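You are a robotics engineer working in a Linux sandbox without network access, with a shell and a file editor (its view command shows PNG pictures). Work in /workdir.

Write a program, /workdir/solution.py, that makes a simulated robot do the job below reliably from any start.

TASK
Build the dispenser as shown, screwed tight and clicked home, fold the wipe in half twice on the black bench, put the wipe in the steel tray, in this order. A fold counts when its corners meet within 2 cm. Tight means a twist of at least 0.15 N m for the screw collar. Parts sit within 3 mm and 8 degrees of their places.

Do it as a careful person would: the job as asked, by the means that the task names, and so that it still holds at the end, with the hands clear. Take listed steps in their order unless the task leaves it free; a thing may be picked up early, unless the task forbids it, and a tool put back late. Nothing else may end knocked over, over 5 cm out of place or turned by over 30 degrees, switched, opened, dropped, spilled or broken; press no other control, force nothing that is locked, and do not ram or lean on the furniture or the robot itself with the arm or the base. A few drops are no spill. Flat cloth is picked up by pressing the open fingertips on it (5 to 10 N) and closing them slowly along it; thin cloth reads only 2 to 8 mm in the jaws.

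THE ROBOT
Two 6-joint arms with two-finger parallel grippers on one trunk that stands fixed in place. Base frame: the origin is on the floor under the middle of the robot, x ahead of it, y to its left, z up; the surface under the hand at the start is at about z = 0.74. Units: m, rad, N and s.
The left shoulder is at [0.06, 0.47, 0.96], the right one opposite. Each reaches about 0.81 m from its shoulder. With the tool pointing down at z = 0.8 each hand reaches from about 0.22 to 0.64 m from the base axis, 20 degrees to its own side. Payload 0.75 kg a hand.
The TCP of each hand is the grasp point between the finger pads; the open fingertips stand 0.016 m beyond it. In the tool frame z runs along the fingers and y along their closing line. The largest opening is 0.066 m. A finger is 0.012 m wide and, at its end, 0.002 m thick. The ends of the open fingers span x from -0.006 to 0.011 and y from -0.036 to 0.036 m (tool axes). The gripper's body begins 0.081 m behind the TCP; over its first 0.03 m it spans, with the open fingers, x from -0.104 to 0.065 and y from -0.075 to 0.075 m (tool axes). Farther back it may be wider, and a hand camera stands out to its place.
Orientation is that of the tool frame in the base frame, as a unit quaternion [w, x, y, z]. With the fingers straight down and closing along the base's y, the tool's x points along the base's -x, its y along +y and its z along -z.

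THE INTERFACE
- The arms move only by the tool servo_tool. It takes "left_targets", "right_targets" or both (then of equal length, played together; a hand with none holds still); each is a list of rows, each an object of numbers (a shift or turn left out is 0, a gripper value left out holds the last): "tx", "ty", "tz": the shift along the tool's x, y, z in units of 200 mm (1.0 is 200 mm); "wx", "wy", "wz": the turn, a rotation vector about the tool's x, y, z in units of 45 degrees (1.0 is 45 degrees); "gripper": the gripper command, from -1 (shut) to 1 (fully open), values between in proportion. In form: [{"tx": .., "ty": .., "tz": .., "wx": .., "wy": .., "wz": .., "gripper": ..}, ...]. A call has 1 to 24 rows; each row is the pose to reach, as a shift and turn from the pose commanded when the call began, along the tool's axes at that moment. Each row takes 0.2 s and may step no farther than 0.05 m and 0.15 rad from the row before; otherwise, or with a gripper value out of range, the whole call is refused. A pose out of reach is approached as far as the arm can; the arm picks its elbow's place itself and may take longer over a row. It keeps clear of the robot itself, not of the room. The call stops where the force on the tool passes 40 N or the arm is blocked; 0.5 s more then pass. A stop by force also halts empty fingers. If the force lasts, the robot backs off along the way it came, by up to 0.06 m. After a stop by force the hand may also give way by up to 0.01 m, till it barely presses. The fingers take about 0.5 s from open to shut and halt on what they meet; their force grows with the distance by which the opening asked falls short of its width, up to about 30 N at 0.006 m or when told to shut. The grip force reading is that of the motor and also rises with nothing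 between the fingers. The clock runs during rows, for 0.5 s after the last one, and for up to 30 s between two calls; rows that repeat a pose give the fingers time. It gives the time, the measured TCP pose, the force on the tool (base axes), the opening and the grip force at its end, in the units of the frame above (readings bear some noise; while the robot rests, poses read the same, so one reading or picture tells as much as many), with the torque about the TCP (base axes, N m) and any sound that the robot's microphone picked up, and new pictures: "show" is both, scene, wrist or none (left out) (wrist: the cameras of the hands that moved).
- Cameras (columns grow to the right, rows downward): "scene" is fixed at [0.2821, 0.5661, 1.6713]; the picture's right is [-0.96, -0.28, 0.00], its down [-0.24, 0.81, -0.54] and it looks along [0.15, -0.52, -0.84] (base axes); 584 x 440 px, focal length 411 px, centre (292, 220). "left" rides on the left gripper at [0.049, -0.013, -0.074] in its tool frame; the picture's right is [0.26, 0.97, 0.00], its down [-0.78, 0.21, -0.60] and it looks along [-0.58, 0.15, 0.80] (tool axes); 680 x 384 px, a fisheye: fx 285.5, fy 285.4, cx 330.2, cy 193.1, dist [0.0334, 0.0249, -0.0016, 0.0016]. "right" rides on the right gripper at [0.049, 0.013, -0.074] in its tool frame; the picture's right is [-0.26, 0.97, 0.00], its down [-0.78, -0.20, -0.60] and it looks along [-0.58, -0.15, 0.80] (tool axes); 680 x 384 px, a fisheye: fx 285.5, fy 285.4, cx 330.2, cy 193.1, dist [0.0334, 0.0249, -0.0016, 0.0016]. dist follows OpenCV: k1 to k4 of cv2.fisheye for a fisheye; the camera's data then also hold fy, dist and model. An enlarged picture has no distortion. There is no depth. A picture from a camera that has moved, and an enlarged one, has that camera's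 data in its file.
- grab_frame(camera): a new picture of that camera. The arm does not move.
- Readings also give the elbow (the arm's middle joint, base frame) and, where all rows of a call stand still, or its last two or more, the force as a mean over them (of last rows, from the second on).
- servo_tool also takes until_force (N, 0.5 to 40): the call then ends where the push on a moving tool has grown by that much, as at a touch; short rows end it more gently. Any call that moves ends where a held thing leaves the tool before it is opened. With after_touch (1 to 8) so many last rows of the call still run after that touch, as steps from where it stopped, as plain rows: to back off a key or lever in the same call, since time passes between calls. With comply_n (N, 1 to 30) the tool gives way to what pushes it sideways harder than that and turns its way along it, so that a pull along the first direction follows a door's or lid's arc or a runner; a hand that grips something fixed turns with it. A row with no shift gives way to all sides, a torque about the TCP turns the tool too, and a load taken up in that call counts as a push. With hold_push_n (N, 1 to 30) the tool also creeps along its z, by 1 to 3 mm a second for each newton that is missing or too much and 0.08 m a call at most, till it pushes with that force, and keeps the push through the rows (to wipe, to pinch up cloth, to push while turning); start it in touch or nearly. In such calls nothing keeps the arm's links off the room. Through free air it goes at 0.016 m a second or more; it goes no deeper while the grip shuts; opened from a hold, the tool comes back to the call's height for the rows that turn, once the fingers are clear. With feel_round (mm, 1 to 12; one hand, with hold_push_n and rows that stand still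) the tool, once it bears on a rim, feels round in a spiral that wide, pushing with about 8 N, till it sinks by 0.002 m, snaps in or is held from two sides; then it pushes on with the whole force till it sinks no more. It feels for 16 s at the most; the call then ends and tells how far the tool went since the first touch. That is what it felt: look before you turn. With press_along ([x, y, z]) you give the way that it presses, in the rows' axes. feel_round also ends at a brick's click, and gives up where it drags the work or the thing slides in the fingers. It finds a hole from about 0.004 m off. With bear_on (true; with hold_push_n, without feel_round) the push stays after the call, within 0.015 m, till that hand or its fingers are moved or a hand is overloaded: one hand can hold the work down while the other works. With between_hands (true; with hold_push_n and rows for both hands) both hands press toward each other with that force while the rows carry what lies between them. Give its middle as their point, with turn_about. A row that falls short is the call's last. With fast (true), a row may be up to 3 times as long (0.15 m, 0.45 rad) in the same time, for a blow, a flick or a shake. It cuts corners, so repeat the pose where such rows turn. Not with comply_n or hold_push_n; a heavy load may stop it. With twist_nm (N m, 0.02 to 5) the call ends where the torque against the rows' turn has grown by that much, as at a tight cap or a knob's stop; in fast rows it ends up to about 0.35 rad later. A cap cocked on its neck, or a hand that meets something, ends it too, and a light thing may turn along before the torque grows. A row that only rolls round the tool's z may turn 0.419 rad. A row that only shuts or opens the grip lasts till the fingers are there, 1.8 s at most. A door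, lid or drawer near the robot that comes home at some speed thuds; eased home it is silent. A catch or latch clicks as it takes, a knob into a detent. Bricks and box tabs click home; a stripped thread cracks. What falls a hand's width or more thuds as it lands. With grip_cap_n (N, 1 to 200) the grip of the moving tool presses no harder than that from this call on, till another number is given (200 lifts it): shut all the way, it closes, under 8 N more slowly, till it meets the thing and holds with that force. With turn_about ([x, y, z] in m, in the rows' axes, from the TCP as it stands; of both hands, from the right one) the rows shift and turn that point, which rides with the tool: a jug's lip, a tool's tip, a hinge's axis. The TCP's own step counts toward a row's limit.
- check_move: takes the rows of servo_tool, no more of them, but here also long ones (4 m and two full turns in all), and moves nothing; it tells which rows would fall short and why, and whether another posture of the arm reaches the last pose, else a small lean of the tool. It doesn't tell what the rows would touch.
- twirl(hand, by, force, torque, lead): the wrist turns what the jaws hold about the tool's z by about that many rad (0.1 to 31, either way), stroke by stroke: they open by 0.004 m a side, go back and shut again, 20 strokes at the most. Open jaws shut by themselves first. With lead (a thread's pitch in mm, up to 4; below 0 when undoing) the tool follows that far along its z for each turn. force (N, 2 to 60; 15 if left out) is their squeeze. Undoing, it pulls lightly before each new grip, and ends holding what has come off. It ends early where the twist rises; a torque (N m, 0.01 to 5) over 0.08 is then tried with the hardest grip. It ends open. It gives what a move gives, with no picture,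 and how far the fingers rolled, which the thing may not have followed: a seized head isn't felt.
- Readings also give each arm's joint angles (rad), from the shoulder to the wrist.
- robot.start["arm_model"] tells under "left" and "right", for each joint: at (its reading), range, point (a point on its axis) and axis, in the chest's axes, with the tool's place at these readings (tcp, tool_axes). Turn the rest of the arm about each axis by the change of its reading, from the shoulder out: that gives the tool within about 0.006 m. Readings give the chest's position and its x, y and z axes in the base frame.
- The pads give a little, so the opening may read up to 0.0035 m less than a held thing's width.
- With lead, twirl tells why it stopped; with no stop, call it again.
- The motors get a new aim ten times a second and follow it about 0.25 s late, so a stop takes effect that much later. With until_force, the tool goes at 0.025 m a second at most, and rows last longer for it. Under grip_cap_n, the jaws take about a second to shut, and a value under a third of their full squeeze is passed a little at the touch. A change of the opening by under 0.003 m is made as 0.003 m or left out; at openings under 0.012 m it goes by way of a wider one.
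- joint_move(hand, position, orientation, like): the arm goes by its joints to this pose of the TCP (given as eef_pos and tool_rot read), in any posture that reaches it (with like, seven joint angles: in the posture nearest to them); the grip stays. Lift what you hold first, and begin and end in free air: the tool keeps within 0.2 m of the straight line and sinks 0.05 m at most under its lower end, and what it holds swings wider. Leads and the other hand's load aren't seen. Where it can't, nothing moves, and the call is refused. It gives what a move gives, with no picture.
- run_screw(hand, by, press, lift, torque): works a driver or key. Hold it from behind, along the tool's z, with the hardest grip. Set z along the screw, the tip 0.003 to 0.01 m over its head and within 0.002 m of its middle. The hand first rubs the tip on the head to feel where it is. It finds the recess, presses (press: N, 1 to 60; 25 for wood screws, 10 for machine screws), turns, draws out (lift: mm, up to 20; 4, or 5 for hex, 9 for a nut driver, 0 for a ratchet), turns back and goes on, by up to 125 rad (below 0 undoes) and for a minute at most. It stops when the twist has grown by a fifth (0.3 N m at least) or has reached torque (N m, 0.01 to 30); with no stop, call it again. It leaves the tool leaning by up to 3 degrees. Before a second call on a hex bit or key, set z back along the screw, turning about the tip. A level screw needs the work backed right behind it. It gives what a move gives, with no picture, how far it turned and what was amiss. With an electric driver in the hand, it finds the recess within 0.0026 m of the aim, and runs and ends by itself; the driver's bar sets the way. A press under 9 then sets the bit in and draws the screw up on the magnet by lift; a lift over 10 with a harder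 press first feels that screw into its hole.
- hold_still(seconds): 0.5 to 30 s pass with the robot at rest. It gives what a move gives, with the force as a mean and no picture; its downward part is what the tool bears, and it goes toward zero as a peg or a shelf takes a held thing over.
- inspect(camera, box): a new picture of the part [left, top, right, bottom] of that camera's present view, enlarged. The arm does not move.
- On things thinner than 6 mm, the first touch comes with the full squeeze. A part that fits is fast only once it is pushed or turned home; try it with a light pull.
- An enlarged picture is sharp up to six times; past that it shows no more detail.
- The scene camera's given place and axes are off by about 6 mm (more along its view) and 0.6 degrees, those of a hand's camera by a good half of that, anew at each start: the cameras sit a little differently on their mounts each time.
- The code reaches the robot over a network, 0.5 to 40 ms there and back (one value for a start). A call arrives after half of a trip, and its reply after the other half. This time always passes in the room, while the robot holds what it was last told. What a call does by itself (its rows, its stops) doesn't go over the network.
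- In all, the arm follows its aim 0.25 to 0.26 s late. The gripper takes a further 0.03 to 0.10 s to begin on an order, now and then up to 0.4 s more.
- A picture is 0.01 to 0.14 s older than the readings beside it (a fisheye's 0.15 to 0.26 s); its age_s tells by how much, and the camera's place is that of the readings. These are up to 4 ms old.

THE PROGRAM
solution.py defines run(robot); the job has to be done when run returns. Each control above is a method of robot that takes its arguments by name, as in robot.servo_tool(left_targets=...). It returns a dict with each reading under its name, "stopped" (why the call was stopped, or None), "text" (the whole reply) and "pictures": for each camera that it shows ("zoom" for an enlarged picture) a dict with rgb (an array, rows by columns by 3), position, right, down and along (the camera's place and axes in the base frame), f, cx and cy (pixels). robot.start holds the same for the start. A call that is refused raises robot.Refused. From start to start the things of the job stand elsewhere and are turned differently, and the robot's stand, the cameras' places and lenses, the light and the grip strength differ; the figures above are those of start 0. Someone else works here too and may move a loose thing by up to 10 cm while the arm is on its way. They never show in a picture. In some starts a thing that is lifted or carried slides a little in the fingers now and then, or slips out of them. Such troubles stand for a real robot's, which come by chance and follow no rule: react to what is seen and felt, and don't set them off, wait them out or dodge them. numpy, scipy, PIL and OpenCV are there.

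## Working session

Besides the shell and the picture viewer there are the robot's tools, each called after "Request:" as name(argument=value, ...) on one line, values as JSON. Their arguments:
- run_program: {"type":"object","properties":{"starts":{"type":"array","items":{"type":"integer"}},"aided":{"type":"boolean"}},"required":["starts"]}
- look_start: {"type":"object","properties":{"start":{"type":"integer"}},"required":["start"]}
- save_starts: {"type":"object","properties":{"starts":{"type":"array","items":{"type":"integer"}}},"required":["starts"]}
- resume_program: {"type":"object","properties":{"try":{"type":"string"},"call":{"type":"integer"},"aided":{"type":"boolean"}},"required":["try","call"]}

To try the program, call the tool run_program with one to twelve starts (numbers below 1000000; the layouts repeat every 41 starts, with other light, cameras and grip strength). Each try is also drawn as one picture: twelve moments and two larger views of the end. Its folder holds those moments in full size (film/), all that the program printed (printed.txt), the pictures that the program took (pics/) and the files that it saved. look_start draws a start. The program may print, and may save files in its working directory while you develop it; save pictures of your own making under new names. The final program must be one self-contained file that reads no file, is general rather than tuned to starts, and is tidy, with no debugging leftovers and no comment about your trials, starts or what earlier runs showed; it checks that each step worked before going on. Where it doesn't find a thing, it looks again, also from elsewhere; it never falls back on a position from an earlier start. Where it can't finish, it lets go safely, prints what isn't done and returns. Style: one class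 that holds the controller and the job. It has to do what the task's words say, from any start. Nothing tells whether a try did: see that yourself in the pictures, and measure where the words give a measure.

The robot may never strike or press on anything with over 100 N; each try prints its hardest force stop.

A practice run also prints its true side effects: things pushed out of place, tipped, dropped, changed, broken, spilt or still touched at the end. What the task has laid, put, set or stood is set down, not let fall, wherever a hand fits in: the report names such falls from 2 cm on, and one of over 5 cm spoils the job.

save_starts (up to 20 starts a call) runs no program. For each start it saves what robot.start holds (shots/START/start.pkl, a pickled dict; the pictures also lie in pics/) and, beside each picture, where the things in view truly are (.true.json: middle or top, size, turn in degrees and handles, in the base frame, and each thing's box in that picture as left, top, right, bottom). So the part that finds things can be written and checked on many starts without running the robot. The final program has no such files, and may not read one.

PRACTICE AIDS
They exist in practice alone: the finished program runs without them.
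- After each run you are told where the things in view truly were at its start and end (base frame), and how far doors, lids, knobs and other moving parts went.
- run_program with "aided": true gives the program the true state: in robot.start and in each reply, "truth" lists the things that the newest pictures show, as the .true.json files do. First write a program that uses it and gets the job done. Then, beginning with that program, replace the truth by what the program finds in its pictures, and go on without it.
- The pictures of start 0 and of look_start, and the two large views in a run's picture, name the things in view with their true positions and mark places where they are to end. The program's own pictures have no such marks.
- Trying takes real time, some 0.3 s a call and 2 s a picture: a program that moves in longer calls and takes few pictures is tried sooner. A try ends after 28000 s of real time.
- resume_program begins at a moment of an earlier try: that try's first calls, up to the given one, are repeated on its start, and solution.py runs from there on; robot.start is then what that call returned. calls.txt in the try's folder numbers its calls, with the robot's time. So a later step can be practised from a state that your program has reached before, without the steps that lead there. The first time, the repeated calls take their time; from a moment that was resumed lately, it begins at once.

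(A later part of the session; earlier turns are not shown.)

Request:
run_program(starts=[10,11,12,19], aided=true)

```text
start 10: the program ran to its end; ended at 308 s after 144 calls; force stops 0; side effects: ck lock is still touched; picture: runs/011_start10/film.png
truly, at the start (base frame, m): dispenser bottle middle [0.302, 0.476, 0.783], turned 58.0 degrees; dispenser pump middle [0.441, 0.232, 0.752], turned 129.0 degrees; travel lock sleeve middle [0.688, 0.432, 0.752], turned -8.0 degrees; screw collar middle [0.253, 0.224, 0.747], turned -118.0 degrees; pump dish middle [0.345, 0.222, 0.75], turned 172.0 degrees; dust cover middle [0.289, 0.317, 0.747], turned -14.0 degrees; wipe middle [0.459, 0.009, 0.74], its own corners [[0.304, 0.168, 0.741], [0.3, -0.134, 0.741], [0.604, -0.144, 0.741], [0.608, 0.159, 0.741]], 100% lying open; black bench top [0.552, 0.05, 0.74], turned -90.0 degrees; tray top [0.41, -0.285, 0.744], turned -90.0 degrees; pump stand middle [0.535, 0.44, 0.779], turned -90.0 degrees; steel tray middle [0.41, -0.285, 0.751], turned -90.0 degrees
truly, at the end (base frame, m): dispenser bottle middle [0.414, 0.294, 0.787], turned 1.0 degrees; dispenser pump middle [0.414, 0.294, 0.814], turned 134.0 degrees; travel lock sleeve middle [0.446, 0.261, 0.884], turned 147.0 degrees; screw collar middle [0.414, 0.294, 0.834], turned -103.0 degrees; pump dish middle [0.345, 0.222, 0.75], turned 172.0 degrees; dust cover middle [0.289, 0.317, 0.747], turned -14.0 degrees; wipe middle [0.459, 0.009, 0.74], its own corners [[0.304, 0.168, 0.741], [0.3, -0.134, 0.741], [0.604, -0.144, 0.741], [0.608, 0.159, 0.741]], 100% lying open; black bench top [0.552, 0.05, 0.74], turned -90.0 degrees; tray top [0.41, -0.285, 0.744], turned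 -90.0 degrees; pump stand middle [0.535, 0.44, 0.779], turned -90.0 degrees; steel tray middle [0.41, -0.285, 0.751], turned -90.0 degrees; dispenser leaflet middle [0.747, 0.139, 0.873], turned -75.0 degrees
e "solution.py", line 1083, in insert
    top = apply(base, Z * self.places[step.onto].form.corners[:, 2].max())
  File "solution.py", line 76, in apply
    return np.asarray(points) @ T[:3, :3].T + T[:3, 3]
                                ~^^^^^^^^
TypeError: 'NoneType' object is not subscriptable

start 11: the program ran to its end; ended at 387 s after 226 calls; force stops 0; side effects: none; picture: runs/011_start11/film.png
truly, at the start (base frame, m): dispenser bottle middle [0.411, 0.273, 0.783], turned 89.0 degrees; dispenser pump middle [0.558, 0.361, 0.752], turned -143.0 degrees; travel lock sleeve middle [0.418, 0.402, 0.752], turned 121.0 degrees; screw collar middle [0.262, 0.328, 0.747], turned 177.0 degrees; pump dish middle [0.326, 0.084, 0.75], turned 161.0 degrees; dust cover middle [0.329, 0.224, 0.747], turned -159.0 degrees; wipe middle [0.466, -0.102, 0.74], its own corners [[0.312, 0.058, 0.741], [0.307, -0.245, 0.741], [0.611, -0.255, 0.741], [0.615, 0.047, 0.741]], 100% lying open; black bench top [0.552, -0.1, 0.74], turned -90.0 degrees; tray top [0.41, -0.435, 0.744], turned -90.0 degrees; steel tray middle [0.41, -0.435, 0.751], turned -90.0 degrees; pump stand middle [0.535, 0.29, 0.779], turned -90.0 degrees
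truly, at the end (base frame, m): dispenser bottle middle [0.415, 0.144, 0.787], turned 90.0 degrees; dispenser pump middle [0.414, 0.144, 0.814], turned 66.0 degrees; travel lock sleeve middle [0.415, 0.144, 0.854], turned 120.0 degrees; screw collar middle [0.415, 0.144, 0.834], turned -29.0 degrees; pump dish middle [0.414, 0.144, 0.876], turned 177.0 degrees; dust cover middle [0.414, 0.144, 0.887], turned -159.0 degrees; wipe middle [0.466, -0.102, 0.74], its own corners [[0.312, 0.058, 0.741], [0.307, -0.245, 0.741], [0.611, -0.255, 0.741], [0.615, 0.047, 0.741]], 100% lying open; black bench top [0.552, -0.1, 0.74], turned -90.0 degrees; tray top [0.41, -0.435, 0.744], turned -90.0 degrees; steel tray middle [0.41, -0.435, 0.751], turned -90.0 degrees; pump stand middle [0.535, 0.29, 0.779], turned -90.0 degrees; dispenser leaflet middle [0.754, 0.162, 0.873], turned -97.0 degrees

start 12: the program ran to its end; ended at 321 s after 171 calls; force stops 0; side effects: ck dish is still touched; picture: runs/011_start12/film.png
truly, at the start (base frame, m): dispenser bottle middle [0.494, 0.25, 0.783], turned -178.0 degrees; dispenser pump middle [0.303, 0.319, 0.752], turned 6.0 degrees; travel lock sleeve middle [0.71, 0.486, 0.752], turned -83.0 degrees; screw collar middle [0.389, 0.546, 0.747], turned -62.0 degrees; pump dish middle [0.483, 0.534, 0.75], turned -106.0 degrees; dust cover middle [0.359, 0.46, 0.747], turned 134.0 degrees; wipe middle [0.375, 0.014, 0.74], its own corners [[0.203, 0.154, 0.741], [0.235, -0.147, 0.741], [0.537, -0.121, 0.741], [0.505, 0.18, 0.741]], 100% lying open; black bench top [0.552, 0.05, 0.74], turned -90.0 degrees; tray top [0.41, -0.285, 0.744], turned -90.0 degrees; pump stand middle [0.535, 0.44, 0.779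], turned -90.0 degrees; steel tray middle [0.41, -0.285, 0.751], turned -90.0 degrees; dispenser leaflet middle [0.75, 0.123, 0.873], turned -95.0 degrees
truly, at the end (base frame, m): dispenser bottle middle [0.415, 0.294, 0.787], turned -180.0 degrees; dispenser pump middle [0.415, 0.294, 0.814], turned -24.0 degrees; travel lock sleeve middle [0.415, 0.294, 0.854], turned -89.0 degrees; screw collar middle [0.415, 0.294, 0.834], turned -121.0 degrees; pump dish middle [0.372, 0.326, 0.89], turned -151.0 degrees; dust cover middle [0.359, 0.46, 0.747], turned 134.0 degrees; wipe middle [0.375, 0.014, 0.74], its own corners [[0.203, 0.154, 0.741], [0.235, -0.147, 0.741], [0.537, -0.121, 0.741], [0.505, 0.18, 0.741]], 100% lying open; black bench top [0.552, 0.05, 0.74], turned -90.0 degrees; tray top [0.41, -0.285, 0.744], turned -90.0 degrees; pump stand middle [0.535, 0.44, 0.779], turned -90.0 degrees; steel tray middle [0.41, -0.285, 0.751], turned -90.0 degrees; dispenser leaflet middle [0.75, 0.123, 0.873], turned -95.0 degrees
e "solution.py", line 1083, in insert
    top = apply(base, Z * self.places[step.onto].form.corners[:, 2].max())
  File "solution.py", line 76, in apply
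    return np.asarray(points) @ T[:3, :3].T + T[:3, 3]
                                ~^^^^^^^^
TypeError: 'NoneType' object is not subscriptable

start 19: the program ran to its end; ended at 332 s after 170 calls; force stops 0; side effects: ck dish is still touched; picture: runs/011_start19/film.png
truly, at the start (base frame, m): dispenser bottle middle [0.361, 0.34, 0.783], turned -123.0 degrees; dispenser pump middle [0.552, 0.399, 0.752], turned -162.0 degrees; travel lock sleeve middle [0.66, 0.157, 0.752], turned 83.0 degrees; screw collar middle [0.471, 0.376, 0.747], turned -37.0 degrees; pump dish middle [0.46, 0.258, 0.75], turned -101.0 degrees; dust cover middle [0.647, 0.241, 0.747], turned 76.0 degrees; wipe middle [0.525, -0.056, 0.74], its own corners [[0.366, 0.099, 0.741], [0.37, -0.204, 0.741], [0.674, -0.205, 0.741], [0.67, 0.098, 0.741]], 100% lying open; black bench top [0.652, 0.0, 0.74], turned -90.0 degrees; pump stand middle [0.635, 0.39, 0.779], turned -90.0 degrees
truly, at the end (base frame, m): dispenser bottle middle [0.516, 0.246, 0.787], turned -90.0 degrees; dispenser pump middle [0.516, 0.246, 0.814], turned 139.0 degrees; travel lock sleeve middle [0.516, 0.247, 0.853], turned 86.0 degrees; screw collar middle [0.516, 0.246, 0.833], turned -118.0 degrees; pump dish middle [0.452, 0.266, 0.919], turned -92.0 degrees; dust cover middle [0.647, 0.241, 0.747], turned 76.0 degrees; wipe middle [0.525, -0.056, 0.74], its own corners [[0.366, 0.099, 0.741], [0.37, -0.204, 0.741], [0.674, -0.205, 0.741], [0.67, 0.098, 0.741]], 100% lying open; black bench top [0.652, 0.0, 0.74], turned -90.0 degrees; pump stand middle [0.635, 0.39, 0.779], turned -90.0 degrees; steel tray middle [0.51, -0.335, 0.751], turned -90.0 degrees; dispenser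 leaflet middle [0.826, 0.082, 0.873], turned -87.0 degrees
e "solution.py", line 1083, in insert
    top = apply(base, Z * self.places[step.onto].form.corners[:, 2].max())
  File "solution.py", line 76, in apply
    return np.asarray(points) @ T[:3, :3].T + T[:3, 3]
                                ~^^^^^^^^
TypeError: 'NoneType' object is not subscriptable
```

```bash
cd /workdir; cut -c1-330 runs/011_start12/log.txt | grep -v -E "^(left|right|chest|clock)"
```

```text
48 76s errors [ 3.8 -0.3  1.9  1.3 25.9 17.8 -0.3  0.9  1.8 -0.2 -0.1  0.4  3.9  3.2  0.2] [-4.5 -3.  -2.6 27.3 16.9 13.6  0.3 -0.9  1.2  3.4  3.6 -1.5  1.7 -1.5 -0.1] (corner 0 corner 1 corner 2 corner 3 leaflet bottle collar sleeve cover stand nest dish pump tray)
48 76s SAVED survey
48 76s plan bottle (0.2598 0.0000 [-0.473  0.617  1.447 -0.001  1.051 -0.011] [-0.462  0.363  1.89  -0.001  0.862  0.04 ])
51 105s sight bottle sup 0.67 n 363 [-0.6  0.1 -0.2 -1.7 -1.9 -3.2] at [0.489 0.253 0.783] #0
54 110s at grasp [-0.9  0.2  1.4 -0.9  0.4  1.7]
55 111s gripped 0.0274 [ 0.6 -0.3  1.4 -2.7 -7.5  1.2]
59 116s sight nest sup 0.79 n 242 [ 0.5  0.5 -1.  -0.3  0.1 -1.2] at [0.411 0.298 0.754] #1
62 119s held bottle sup 0.80 n 235 [ 1.5 -0.1 -0.6 -0.7 -2.7 -3.2] at [0.412 0.298 0.82 ] #2
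63 120s over 0.0090 [ 1.3  0.7  1.7 -2.  -8.3 -2.3]
64 121s over 0.0050 [-0.4 -0.4 -0.2  2.5  0.8 -0.3]
65 122s over 0.0025 [-1.2 -0.4 -0.1 -0.5  5.8  2. ]
66 122s TRUTH bottle over bottle [0.415 0.295 0.807] 1 -180.0000 #3
67 125s down None [ 1.   0.3  2.2  2.5 -7.4  4. ] [-0.4  0.9 10. ]
68 125s TRUTH bottle down bottle [0.416 0.296 0.787] 0 180.0000 #4
74 131s sight bottle sup 0.78 n 315 [ 0.2  0.2  2.7 -2.8 -2.4 -4. ] at [0.411 0.299 0.787] #5
75 131s TRUTH bottle done bottle [0.416 0.296 0.787] 0 -180.0000 #6
75 131s SAVED bottle
75 131s plan pump (2.3549 -0.6981 [-0.908  0.681  1.829  0.378  1.253  0.324] [-0.138  0.472  1.779 -0.673  1.247  2.273])
78 138s sight pump sup 0.82 n 130 [-0.3  0.2 -0.1  3.6  0.2 -4.4] at [0.298 0.322 0.751] #7
81 142s at grasp [ 0.8  0.   1.1  3.2 -0.3 -0.5]
82 144s gripped 0.0111 [ 1.1 -0.2  0.8  1.5 -1.3 -2.3]
87 154s sight bottle sup 0.73 n 292 [-0.6 -0.8  0.2  2.8 -0.8 -0.3] at [0.411 0.298 0.787] #8
90 158s held pump sup 0.91 n 114 [ 0.8  0.3 -0.5  3.4  1.6  2.4] at [0.412 0.298 0.902] #9
91 159s over 0.0090 [ 0.9  1.  -0.1  1.5 -0.9  3.8]
92 160s over 0.0050 [ 0.9 -0.4  0.7 -1.9 -5.7  1.1]
93 161s over 0.0025 [ 0.8 -0.4  0.2 -1.3 -3.2  0.2]
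94 161s TRUTH pump over bottle [0.416 0.296 0.787] 0 -180.0000 (pump [  0.   0. 103.] 0 -21.0000) #10
95 166s down None [ 0.7 -1.5  0.  -4.9  1.9  2.6] [-1.2  1.1  6.7]
96 166s TRUTH pump down bottle [0.416 0.296 0.787] 0 -180.0000 (pump [ 0.  0. 28.] 0 -21.0000) #11
102 172s sight pump sup 0.88 n 43 [-0.3 -0.5 -0.2 -0.1 -0.1 -2. ] at [0.41  0.298 0.813] #12
103 172s TRUTH pump done bottle [0.416 0.296 0.787] 0 -180.0000 (pump [ 0.  0. 27.] 0 -21.0000) #13
103 172s SAVED pump
103 172s plan collar (0.7857 -0.1745 [ 0.317  0.444  2.107 -0.228  0.674  2.321] [-0.384  0.366  1.845 -0.191  0.981  2.066])
106 178s sight collar sup 0.88 n 310 [-0.   0.1  0.4 -1.  -0.2 25.8] at [0.382 0.549 0.747] #14
109 183s at grasp [ 1.  -0.3  0.6  1.1 -4.2 -3.4]
110 184s gripped 0.0392 [ 1.8  0.5  0.4  5.2 -6.1 -3.3]
114 192s sight pump sup 0.90 n 61 [ 0.2  0.1 -0.1  0.5  3.  -9. ] at [0.411 0.298 0.813] #15
117 195s held collar sup 0.91 n 247 [ 0.8 -0.  -0.7 -4.3  0.3 -7. ] at [0.412 0.299 0.891] #16
118 196s over 0.0090 [ 0.5  1.2 -0.5  5.1 -2.9 -0.4]
119 197s over 0.0050 [ 0.2  0.8 -1.3  2.7  2.8  1.9]
120 198s over 0.0025 [-0.5 -0.1  0.8  0.9  2.   2.1]
121 198s TRUTH collar over bottle [0.416 0.296 0.787] 0 -180.0000 (pump [ 0.  0. 27.] 0 -21.0000) (collar [-2.  0. 93.] 0 -91.0000) #17
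122 203s down None [ 1.8 -1.3  5.  -3.2 -5.8 -0.1] [-2.3  1.2 14.1]
123 203s TRUTH collar down bottle [0.416 0.296 0.787] 1 -180.0000 (pump [ 0. -1. 28.] 1 -21.0000) (collar [ 0. -2. 50.] 1 -91.0000) #18
124 254s   !! twirl fingers rolled: 0.576 | strokes: 4 | stopped: the arm has no room for the strokes
124 254s twirl clock: 253.5
fingers rolled: 0.576
strokes: 4
stopped: the arm has no room for the strokes [ 0.005 -0.005 -0.008 -0.044 -0.044 -0.467]
130 261s sight collar sup 0.87 n 296 [ 0.2 -0.6  3.5 -2.8  1.7 15. ] at [0.411 0.297 0.835] #19
131 261s TRUTH collar done bottle [0.416 0.295 0.787] 0 -180.0000 (pump [ 0.  0. 27.] 0 -25.0000) (collar [ 0.  0. 47.] 0 -121.0000) #20
131 261s SAVED collar
131 261s plan sleeve (4.0513 -0.5236 [-0.014  0.972  1.091  0.238  0.557 -0.449] [-0.712  0.234  2.095  0.739  0.746 -1.781])
135 271s sight sleeve sup 0.97 n 290 [ -1.   -0.2   0.8   0.7  -3.4 -19.8] at [0.704 0.491 0.753] #21
138 276s at grasp [-0.6  0.5  0.7  0.8 -0.   0.8]
139 277s gripped 0.0210 [-0.7 -0.1  0.4 -2.8 -2.4 -0.4]
144 286s sight pump sup 0.81 n 32 [ 0.8 -0.5  0.5 -3.6 -5.2 -0.5] at [0.411 0.297 0.814] #22
147 289s held sleeve sup 1.00 n 226 [-0.2  0.6 -0.7 -0.6 -3.7 -6.2] at [0.411 0.298 0.903] #23
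148 291s over 0.0090 [ 0.7  0.8 -1.   4.1 -2.7  1.4]
149 292s over 0.0050 [ 0.9  0.8  0.1  3.3 -4.6 -9.5]
150 293s over 0.0025 [ 0.3  1.5  0.   9.8  1.2 -7.3]
151 293s TRUTH sleeve over bottle [0.416 0.295 0.787] 0 -180.0000 (pump [ 0.  0. 27.] 0 -25.0000) (collar [ 0.  0. 47.] 0 -121.0000) (sleeve [ 1.  2. 98.] 1 -68.0000) #24
152 297s down None [ 13.8  -0.7  18.5  -2.8 -53.   -7.7] [-3.5  2.  24.1]
153 297s TRUTH sleeve down bottle [0.418 0.294 0.788] 4 -180.0000 (pump [ 3. -1. 28.] 6 -24.0000) (collar [ 4. -1. 47.] 4 -121.0000) (sleeve [10.  0. 79.] 18 -80.0000) #25
159 303s sight sleeve sup 0.70 n 285 [-1.3 -1.2  8.   1.1 -6.  -5. ] at [0.41  0.296 0.854] #26
160 303s TRUTH sleeve done bottle [0.415 0.294 0.787] 0 -180.0000 (pump [ 0.  0. 27.] 0 -24.0000) (collar [ 0.  0. 47.] 0 -121.0000) (sleeve [ 0.  0. 67.] 0 -89.0000) #27
160 303s SAVED sleeve
160 303s plan dish (0.5272 0.0000 [ 0.162  0.571  1.798 -0.001  0.744 -1.943] [-0.452  0.244  1.843 -0.001  1.026 -1.775])
163 310s sight dish sup 0.94 n 477 [-0.5 -0.  -0.9 -0.1 -1.2 -0.9] at [0.476 0.537 0.753] #28
166 315s at grasp [-0.5  0.6  0.   3.4  0.2  2.4]
167 316s gripped 0.0455 [-0.1 -0.4  0.3 -0.4 -2.3  2.4]
171 321s sight pump sup 0.00 n 0 [0. 0. 0. 0. 0. 0.] at [0.411 0.298 0.814] #29
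171 321s Traceback (most recent call last):
  File "solution.py", line 1195, in run
    for name in STEPS:j.fit_part(name);j.save(name)
                      ~~~~~~~~~~^^^^^^
  File "solution.py", line 1108, in fit_part
    seat, goal = self.insert(arm, name, plan)
                 ~~~~~~~~~~~^^^^^^^^^^^^^^^^^
  File "solution.py", line 1083, in insert
    top = apply(base, Z * self.places[step.onto].form.corners[:, 2].max())
  File "solution.py", line 76, in apply
    return np.asarray(points) @ T[:3, :3].T + T[:3, 3]
                                ~^^^^^^^^
TypeError: 'NoneType' object is not subscriptable
```

```bash
cd /workdir && ls && wc -l src/*.py dev/*.py
```

```text
dev
pics
runs
shots
solution.py
src
start0
tmp
tools
  103 src/00_head.py
   72 src/05_shapes.py
   69 src/06_parts.py
   26 src/10_class.py
  201 src/20_arm.py
  226 src/30_vision.py
  198 src/40_survey.py
   93 src/50_plan.py
  145 src/60_build.py
    6 dev/asm1.py
   53 dev/cloth1.py
   27 dev/grip1.py
   15 dev/survey0.py
   53 dev/util.py
 1287 total
```

```bash
cd /workdir && cat src/00_head.py src/05_shapes.py src/06_parts.py src/10_class.py
```

```text
"""Build the alcohol dispenser, fold the wipe twice and lay it in the steel tray.

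Poses are 4 x 4 matrices in the base frame; units are m, rad and N.
"""
from types import SimpleNamespace as Record

import cv2
import numpy as np
from scipy import ndimage
from scipy.spatial import ConvexHull
from scipy.spatial.transform import Rotation

X, Y, Z = np.eye(3)
BENCH = 0.74                # height of the bench top
FINGERTIP = 0.016           # how far the fingertips stand beyond the TCP
OPENING = 0.066             # largest opening of the jaws
PARTS_AREA = (0.50, 0.27), (0.31, 0.37)     # middle and half sizes of where things are looked for
WIPE_AREA = (0.48, -0.08), (0.20, 0.28)
TRAY_AREA = (0.48, -0.38), (0.20, 0.24)
LEAFLET_AREA = (0.82, 0.15), (0.16, 0.30)
STATIONS = {    # where the hands look from: x, y, z, yaw, lean and the azimuth of the lean
    'left': [(0.36, 0.24, 0.98, 0.0, 0.2, 3.1), (0.42, 0.12, 0.97, 0.9, 0.3, -1.6), (0.52, 0.32, 0.96, 1.3, 0.35, -0.3),
             (0.55, 0.46, 0.97, 0.1, 0.2, 3.1), (0.34, 0.50, 0.97, -0.4, 0.35, 2.8), (0.33, 0.35, 0.96, -1.6, 0.25, 1.6),
             (0.56, 0.33, 0.95, -2.1, 0.35, 0.3), (0.47, 0.13, 0.98, -0.6, 0.1, -0.6), (0.44, 0.38, 0.98, 0.0, 0.1, 3.1)],
    'right': [(0.42, -0.35, 0.98, -0.9, 0.2, 2.2), (0.42, -0.42, 0.98, 0.6, 0.25, -2.2),
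              (0.52, -0.22, 0.97, 1.7, 0.3, -0.5), (0.36, -0.12, 1.0, 1.2, 0.25, -2.4),
              (0.40, -0.06, 1.0, 0.0, 0.15, 2.5), (0.50, -0.05, 0.96, -1.2, 0.35, 1.2)]}
ROW_KEYS = ('tx', 'ty', 'tz', 'wx', 'wy', 'wz')


def unit(v):
    v = np.asarray(v, float)
    return v / np.maximum(np.linalg.norm(v, axis=-1, keepdims=True), 1e-12)


def norm(v):
    return np.linalg.norm(v, axis=-1)


def wrap(angle, period=2 * np.pi):
    return (angle + period / 2) % period - period / 2


def heading(angle):
    return np.array([np.cos(angle), np.sin(angle), 0.0])


def azimuth(v):
    return np.arctan2(v[1], v[0])


def turn(vector):
    """Rotation matrix of a rotation vector."""
    return cv2.Rodrigues(np.asarray(vector, float))[0]


def turn_vector(matrix):
    return Rotation.from_matrix(matrix).as_rotvec()


def angle_between(A, B):
    return np.arccos(np.clip((np.sum(A[:3, :3] * B[:3, :3]) - 1) / 2, -1, 1))


def pose(position=(0, 0, 0), rotation=np.eye(3)):
    T = np.eye(4)
    T[:3, :3], T[:3, 3] = rotation, position
    return T


def inverse(T):
    return pose(-T[:3, :3].T @ T[:3, 3], T[:3, :3].T)


def apply(T, points):
    return np.asarray(points) @ T[:3, :3].T + T[:3, 3]


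def shifted(T, shift):
    return pose(T[:3, 3] + shift, T[:3, :3])


def turned(T, vector, centre=None):
    """The pose turned by a rotation vector (base axes) about a point, by default its own origin."""
    centre = T[:3, 3] if centre is None else centre
    R = turn(vector)
    return pose(centre + R @ (T[:3, 3] - centre), R @ T[:3, :3])


def offset(A, B, point=(0, 0, 0)):
    """How far a point that rides with a pose shifts, and how far the pose turns, from A to B."""
    return np.r_[apply(B, point) - apply(A, point), turn_vector(B[:3, :3] @ A[:3, :3].T)]


def swing(a, b):
    """Shortest rotation vector that takes direction a to direction b."""
    axis = np.cross(a, b)
    return unit(axis) * np.arctan2(norm(axis), np.dot(a, b))


def downward(yaw, lean=0.0, toward=0.0):
    """Tool axes with the fingers down, turned by yaw, the fingers then leant toward an azimuth."""
    return turn(np.cross(heading(toward), Z) * lean) @ turn(Z * yaw) @ np.diag([-1.0, 1.0, -1.0])


def ring(z, radius, half=(0, 0), centre=(0, 0), count=48):
    """A circle at height z, or a rectangle with corners of that radius; given in mm."""
    angles = (np.arange(count) + 0.5) * 2 * np.pi / count
    spokes = np.c_[np.cos(angles), np.sin(angles)]
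    return np.c_[spokes * radius + np.sign(spokes) * half + centre, np.full(count, z)] / 1000


def lathe(*profile, half=(0, 0)):
    """Vertices of a convex body from (z, radius) pairs in mm."""
    return np.vstack([ring(z, radius, half) for z, radius in profile])


def block(xs, ys, zs):
    return np.array([[x, y, z] for x in xs for y in ys for z in zs]) / 1000


def faces(vertices):
    return np.unique(ConvexHull(vertices).equations.round(6), axis=0)


def surface_points(vertices, spacing):
    """Points spread over a convex body."""
    points = []
    for a, b, c in vertices[ConvexHull(vertices).simplices]:
        count = int(max(norm(b - a), norm(c - a)) / spacing) + 1
        points += [a + ((b - a) * i + (c - a) * k) / count for i in range(count + 1) for k in range(count + 1 - i)]
    return np.array(points)[np.unique(np.round(np.array(points) / spacing), axis=0, return_index=True)[1]]


def shape(bodies, lines=(), sunk=(), mouth=None, middle=0.0, hue=None, marks=(), blur=1.2, sides=0,
          rest=np.eye(4)):
    """Convex bodies, the edges drawn on them, and edges seen only through a round mouth (z, radius).

    marks are loops inside which it is brighter or more coloured (1) or darker (-1), true to within blur.
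    rest is its pose on a level surface; it then looks the same from so many sides (0: from all).
    """
    corners, middle = np.vstack([*bodies, *lines]), Z * middle / 1000
    size = norm(corners - middle).max()
    skin = np.vstack([surface_points(body, max(0.004, size / 14)) for body in bodies] or lines)
    return Record(bodies=bodies, faces=[faces(body) for body in bodies], lines=list(lines), sunk=list(sunk),
                  mouth=mouth, middle=middle, hue=hue, marks=marks, blur=blur / 1000, sides=sides, rest=rest,
                  corners=corners, size=size, skin=skin)


def depth_in(form, T, point):
    """How deep a point lies inside a shape at this pose; below zero it is outside."""
    local = np.r_[apply(inverse(T), point), 1]
    return max((-(planes @ local).max() for planes in form.faces), default=-1.0)


def pierces(planes, points, eye, skin=0.00015, behind=0.0):
    """Which lines of sight, from the eye to the points and so far behind them, pass through a convex body."""
    way = eye - points
    height = points @ planes[:, :3].T + planes[:, 3] + skin
    slope = way @ planes[:, :3].T
    cut = -height / np.where(np.abs(slope) < 1e-12, 1e-12, slope)
    enter = np.maximum(np.where(slope <= -1e-12, cut, -np.inf).max(1), -behind / norm(way))
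    leave = np.minimum(np.where(slope > -1e-12, cut, np.inf).min(1), 1.0)
    return enter < leave


def resample(loop, spacing):
    """Evenly spaced points and tangents along a closed polygon."""
    steps = np.roll(loop, -1, axis=0) - loop
    ends = np.cumsum(norm(steps))
    count = max(8, int(ends[-1] / spacing))
    along = (np.arange(count) + 0.5) * ends[-1] / count
    i = np.searchsorted(ends, along)
    tangents = unit(steps[i])
    return loop[i] + steps[i] - tangents * (ends[i] - along)[:, None], tangents
def square(z, half):
    return ring(z, 0, (half, half), count=4)


def labels(half_width, distance, heights):
    """Outlines of the bands of a label on each of four walls."""
    return [np.array([[distance, -half_width, low], [distance, half_width, low], [distance, half_width, high],
                      [distance, -half_width, high]]) / 1000 @ turn(Z * wall * np.pi / 2).T
            for wall in range(4) for low, high in zip(heights, heights[1:])]


FORMS = {
    'bottle': shape([np.vstack([lathe((0, 1.9), (2, 3.85), (67.3, 3.85), (69.3, 2.35), half=(22.2, 22.2)),
                                ring(72, 15.1)]), lathe((72, 15.1), (85, 15.2), (85.9, 14.7))],
                    [ring(85.9, 9)] + labels(20.1, 26.15, (27.6, 53.3, 59.8)), middle=43, hue=(34, 14), sides=4,
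                    marks=[(square(62, 27), 1)], blur=4),
    'pump': shape([lathe((-72.4, 2.8), (-30.2, 2.8)), lathe((-30.2, 2.8), (-24.1, 7.6), (0, 7.6)),
                   lathe((0, 14.5), (2.1, 14.5)), lathe((2.1, 6.2), (33.2, 6.2), (33.7, 5.7)),
                   lathe((33.7, 3.2), (40, 3.2), (40.5, 2.7))], middle=-16, sides=1,
                  rest=pose(Z * 0.0143, turn(Y * np.radians(80.9))),
                  marks=[(ring(7, 0, (21, 2.8), (-50, 0), 4), 1), (ring(13, 0, (13, 7.6), (-14, 0), 4), 1),
                         (ring(13, 0, (2, 14), (1, 0), 4), 1), (ring(18, 0, (16, 4), (20, 0), 4), 1)]),
    'collar': shape([lathe((0, 20.9), (10.8, 20.9), (13.1, 20.6), (13.8, 20.3))], [ring(13.7, 20.4), ring(13.8, 7.35)],
                    middle=7, hue=(0, 16), marks=[(ring(10, 21), 1)], blur=3),
    'sleeve': shape([lathe((0, 10.5), (0.6, 11.15), (24.5, 11.15), (25.1, 10.55))],
                    [ring(25.1, 10.55), ring(25.1, 7.4)], middle=12.5, hue=(152, 25),
                    marks=[(ring(16, 12), 1)], blur=3),
    'dish': shape([lathe((0, 7), (8.5, 22.8), (20, 23.55))],
                  [ring(20, 23.55), ring(20, 22.2)], [ring(13.5, 17)], mouth=(0.02, 0.0217), middle=14,
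                  marks=[(ring(20, 23.5), 1)]),
    'cover': shape([lathe((0, 27.2), (12.2, 27.2), (13.95, 26.45), (14.7, 24.7))], middle=7.5, hue=(214, 20),
                   marks=[(ring(10, 27.5), 1)], blur=3),
    'nest': shape([block((-32, 32), (-46.2, 46.2), (0, 1.6)), block((-32.1, 32.1), (-32.1, 32.1), (1.6, 21.5))],
                  [square(21.5, 32.1), square(21.5, 28)], middle=15, sides=2,
                  marks=[(square(21.5, 32), 1), (ring(1.6, 0, (32, 46), count=4), 1)]),
    'stand': shape([lathe((0, 28), (4.8, 28)), lathe((4.8, 14), (78.9, 14))],
                   [ring(4.8, 28), ring(78.9, 14), ring(78.9, 9.1)], middle=40,
                   marks=[(ring(4.8, 28), 1), (ring(78.9, 14), 1), (ring(78.9, 9.1), -1)]),
    'tray': shape([lathe((0, 6), (22, 10), half=(100, 100))], [ring(22, 10, (100, 100))], middle=11, sides=4,
                  marks=[(ring(22, 10, (100, 100)), 1)], blur=4),
    'leaflet': shape([np.vstack([block((-96, 96), (-210, 210), (0,)), block((-2, 2), (-210, 210), (265,))])],
                     middle=100, sides=2, marks=[(ring(0, 0, (96, 210), count=4), 1)], blur=5),
    'wipe': shape([block((-152, 152), (-152, 152), (0, 1))], hue=(195, 30), sides=4, marks=[(square(1, 152), 1)],
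                  blur=12),
    'corner': shape([], [np.array([[0, 0, 1], [22, 0, 1], [0, 0, 1], [0, 22, 1]]) / 1000], middle=1, sides=1,
                    marks=[(np.array([[0, 0, 1], [30, 0, 1], [0, 30, 1]]) / 1000, 1.6)], blur=1.5),
}

# The hand in its tool frame; the finger is the one on the side of +y, with the jaws shut.
FINGER = [np.vstack([block((-1, 9), (0, 2), (16,)), block((-27, 20), (6, 25), (-50,))]),
          block((-28, 28), (6, 27), (-78, -47))]
PALM = [block((-22, 22), (-78, 78), (-108, -75)), block((15, 66), (-26, 26), (-97, -68)),
        block((-117, -20), (-27, 27), (-142, -94)), block((-42, 42), (-42, 42), (-250, -85))]
PAD = np.array([0.0035, 0, 0.012])       # middle of the gripping ends of the fingers
FINGER_FACES, PALM_FACES = [faces(body) for body in FINGER], [faces(body) for body in PALM]
ROBOT_STAND = surface_points(block((120, 185), (-620, 620), (740, 835)), 0.02)

# The dispenser from the bottom up. Heights along the part's axis: where it is gripped; then, over the origin of the
# part it is aimed at, where it ends and where it first meets the work. span is the diameter at the grip.
STEPS = {
    'bottle': Record(grip=0.078, span=0.030, onto='nest', seat=0.0016, entry=0.0215, push=0),
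    'pump': Record(grip=0.019, span=0.0124, onto='bottle', seat=0.086, entry=0.1585, push=0),
    'collar': Record(grip=0.007, span=0.041, onto='pump', seat=-0.005, entry=0.0405, push=0),
    'sleeve': Record(grip=0.014, span=0.022, onto='pump', seat=0.004, entry=0.0405, push=0),
    'dish': Record(grip=0.014, span=0.047, onto='pump', seat=0.0337, entry=0.0405, push=26),
    'cover': Record(grip=0.007, span=0.054, onto='dish', seat=0.007, entry=0.020, push=26),
}




# What may be wrong with an arm's readings, as standard deviations: joint zeros, place of the shoulder,
# place and turn of the camera on the hand.
ARM_ERRORS = np.array([0.012, 0.008, 0.008, 0.05, 0.04, 0.055] + [0.007] * 3 + [0.004] * 3 + [0.006] * 3)
STIFFNESS = np.array([43, 265, 227, 10, 37, 10.4])     # of the joints, N m per rad


class Unfinished(Exception):
    """A step of the job can't be done."""


class DispenserJob:
    """The controller and the job."""

    def __init__(self, robot):
        self.robot = robot
        self.left, self.right = self.arms = [self.describe_arm(name) for name in ('left', 'right')]
        self.places = {}        # where each thing that isn't in a hand stands
        self.sightings = []     # what the cameras have seen of these places

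    @staticmethod
    def given_pose(picture):
        axes = np.array([picture['right'], picture['down'], picture['along']]).T
        return pose(picture['position'], Rotation.from_matrix(axes).as_matrix())
```

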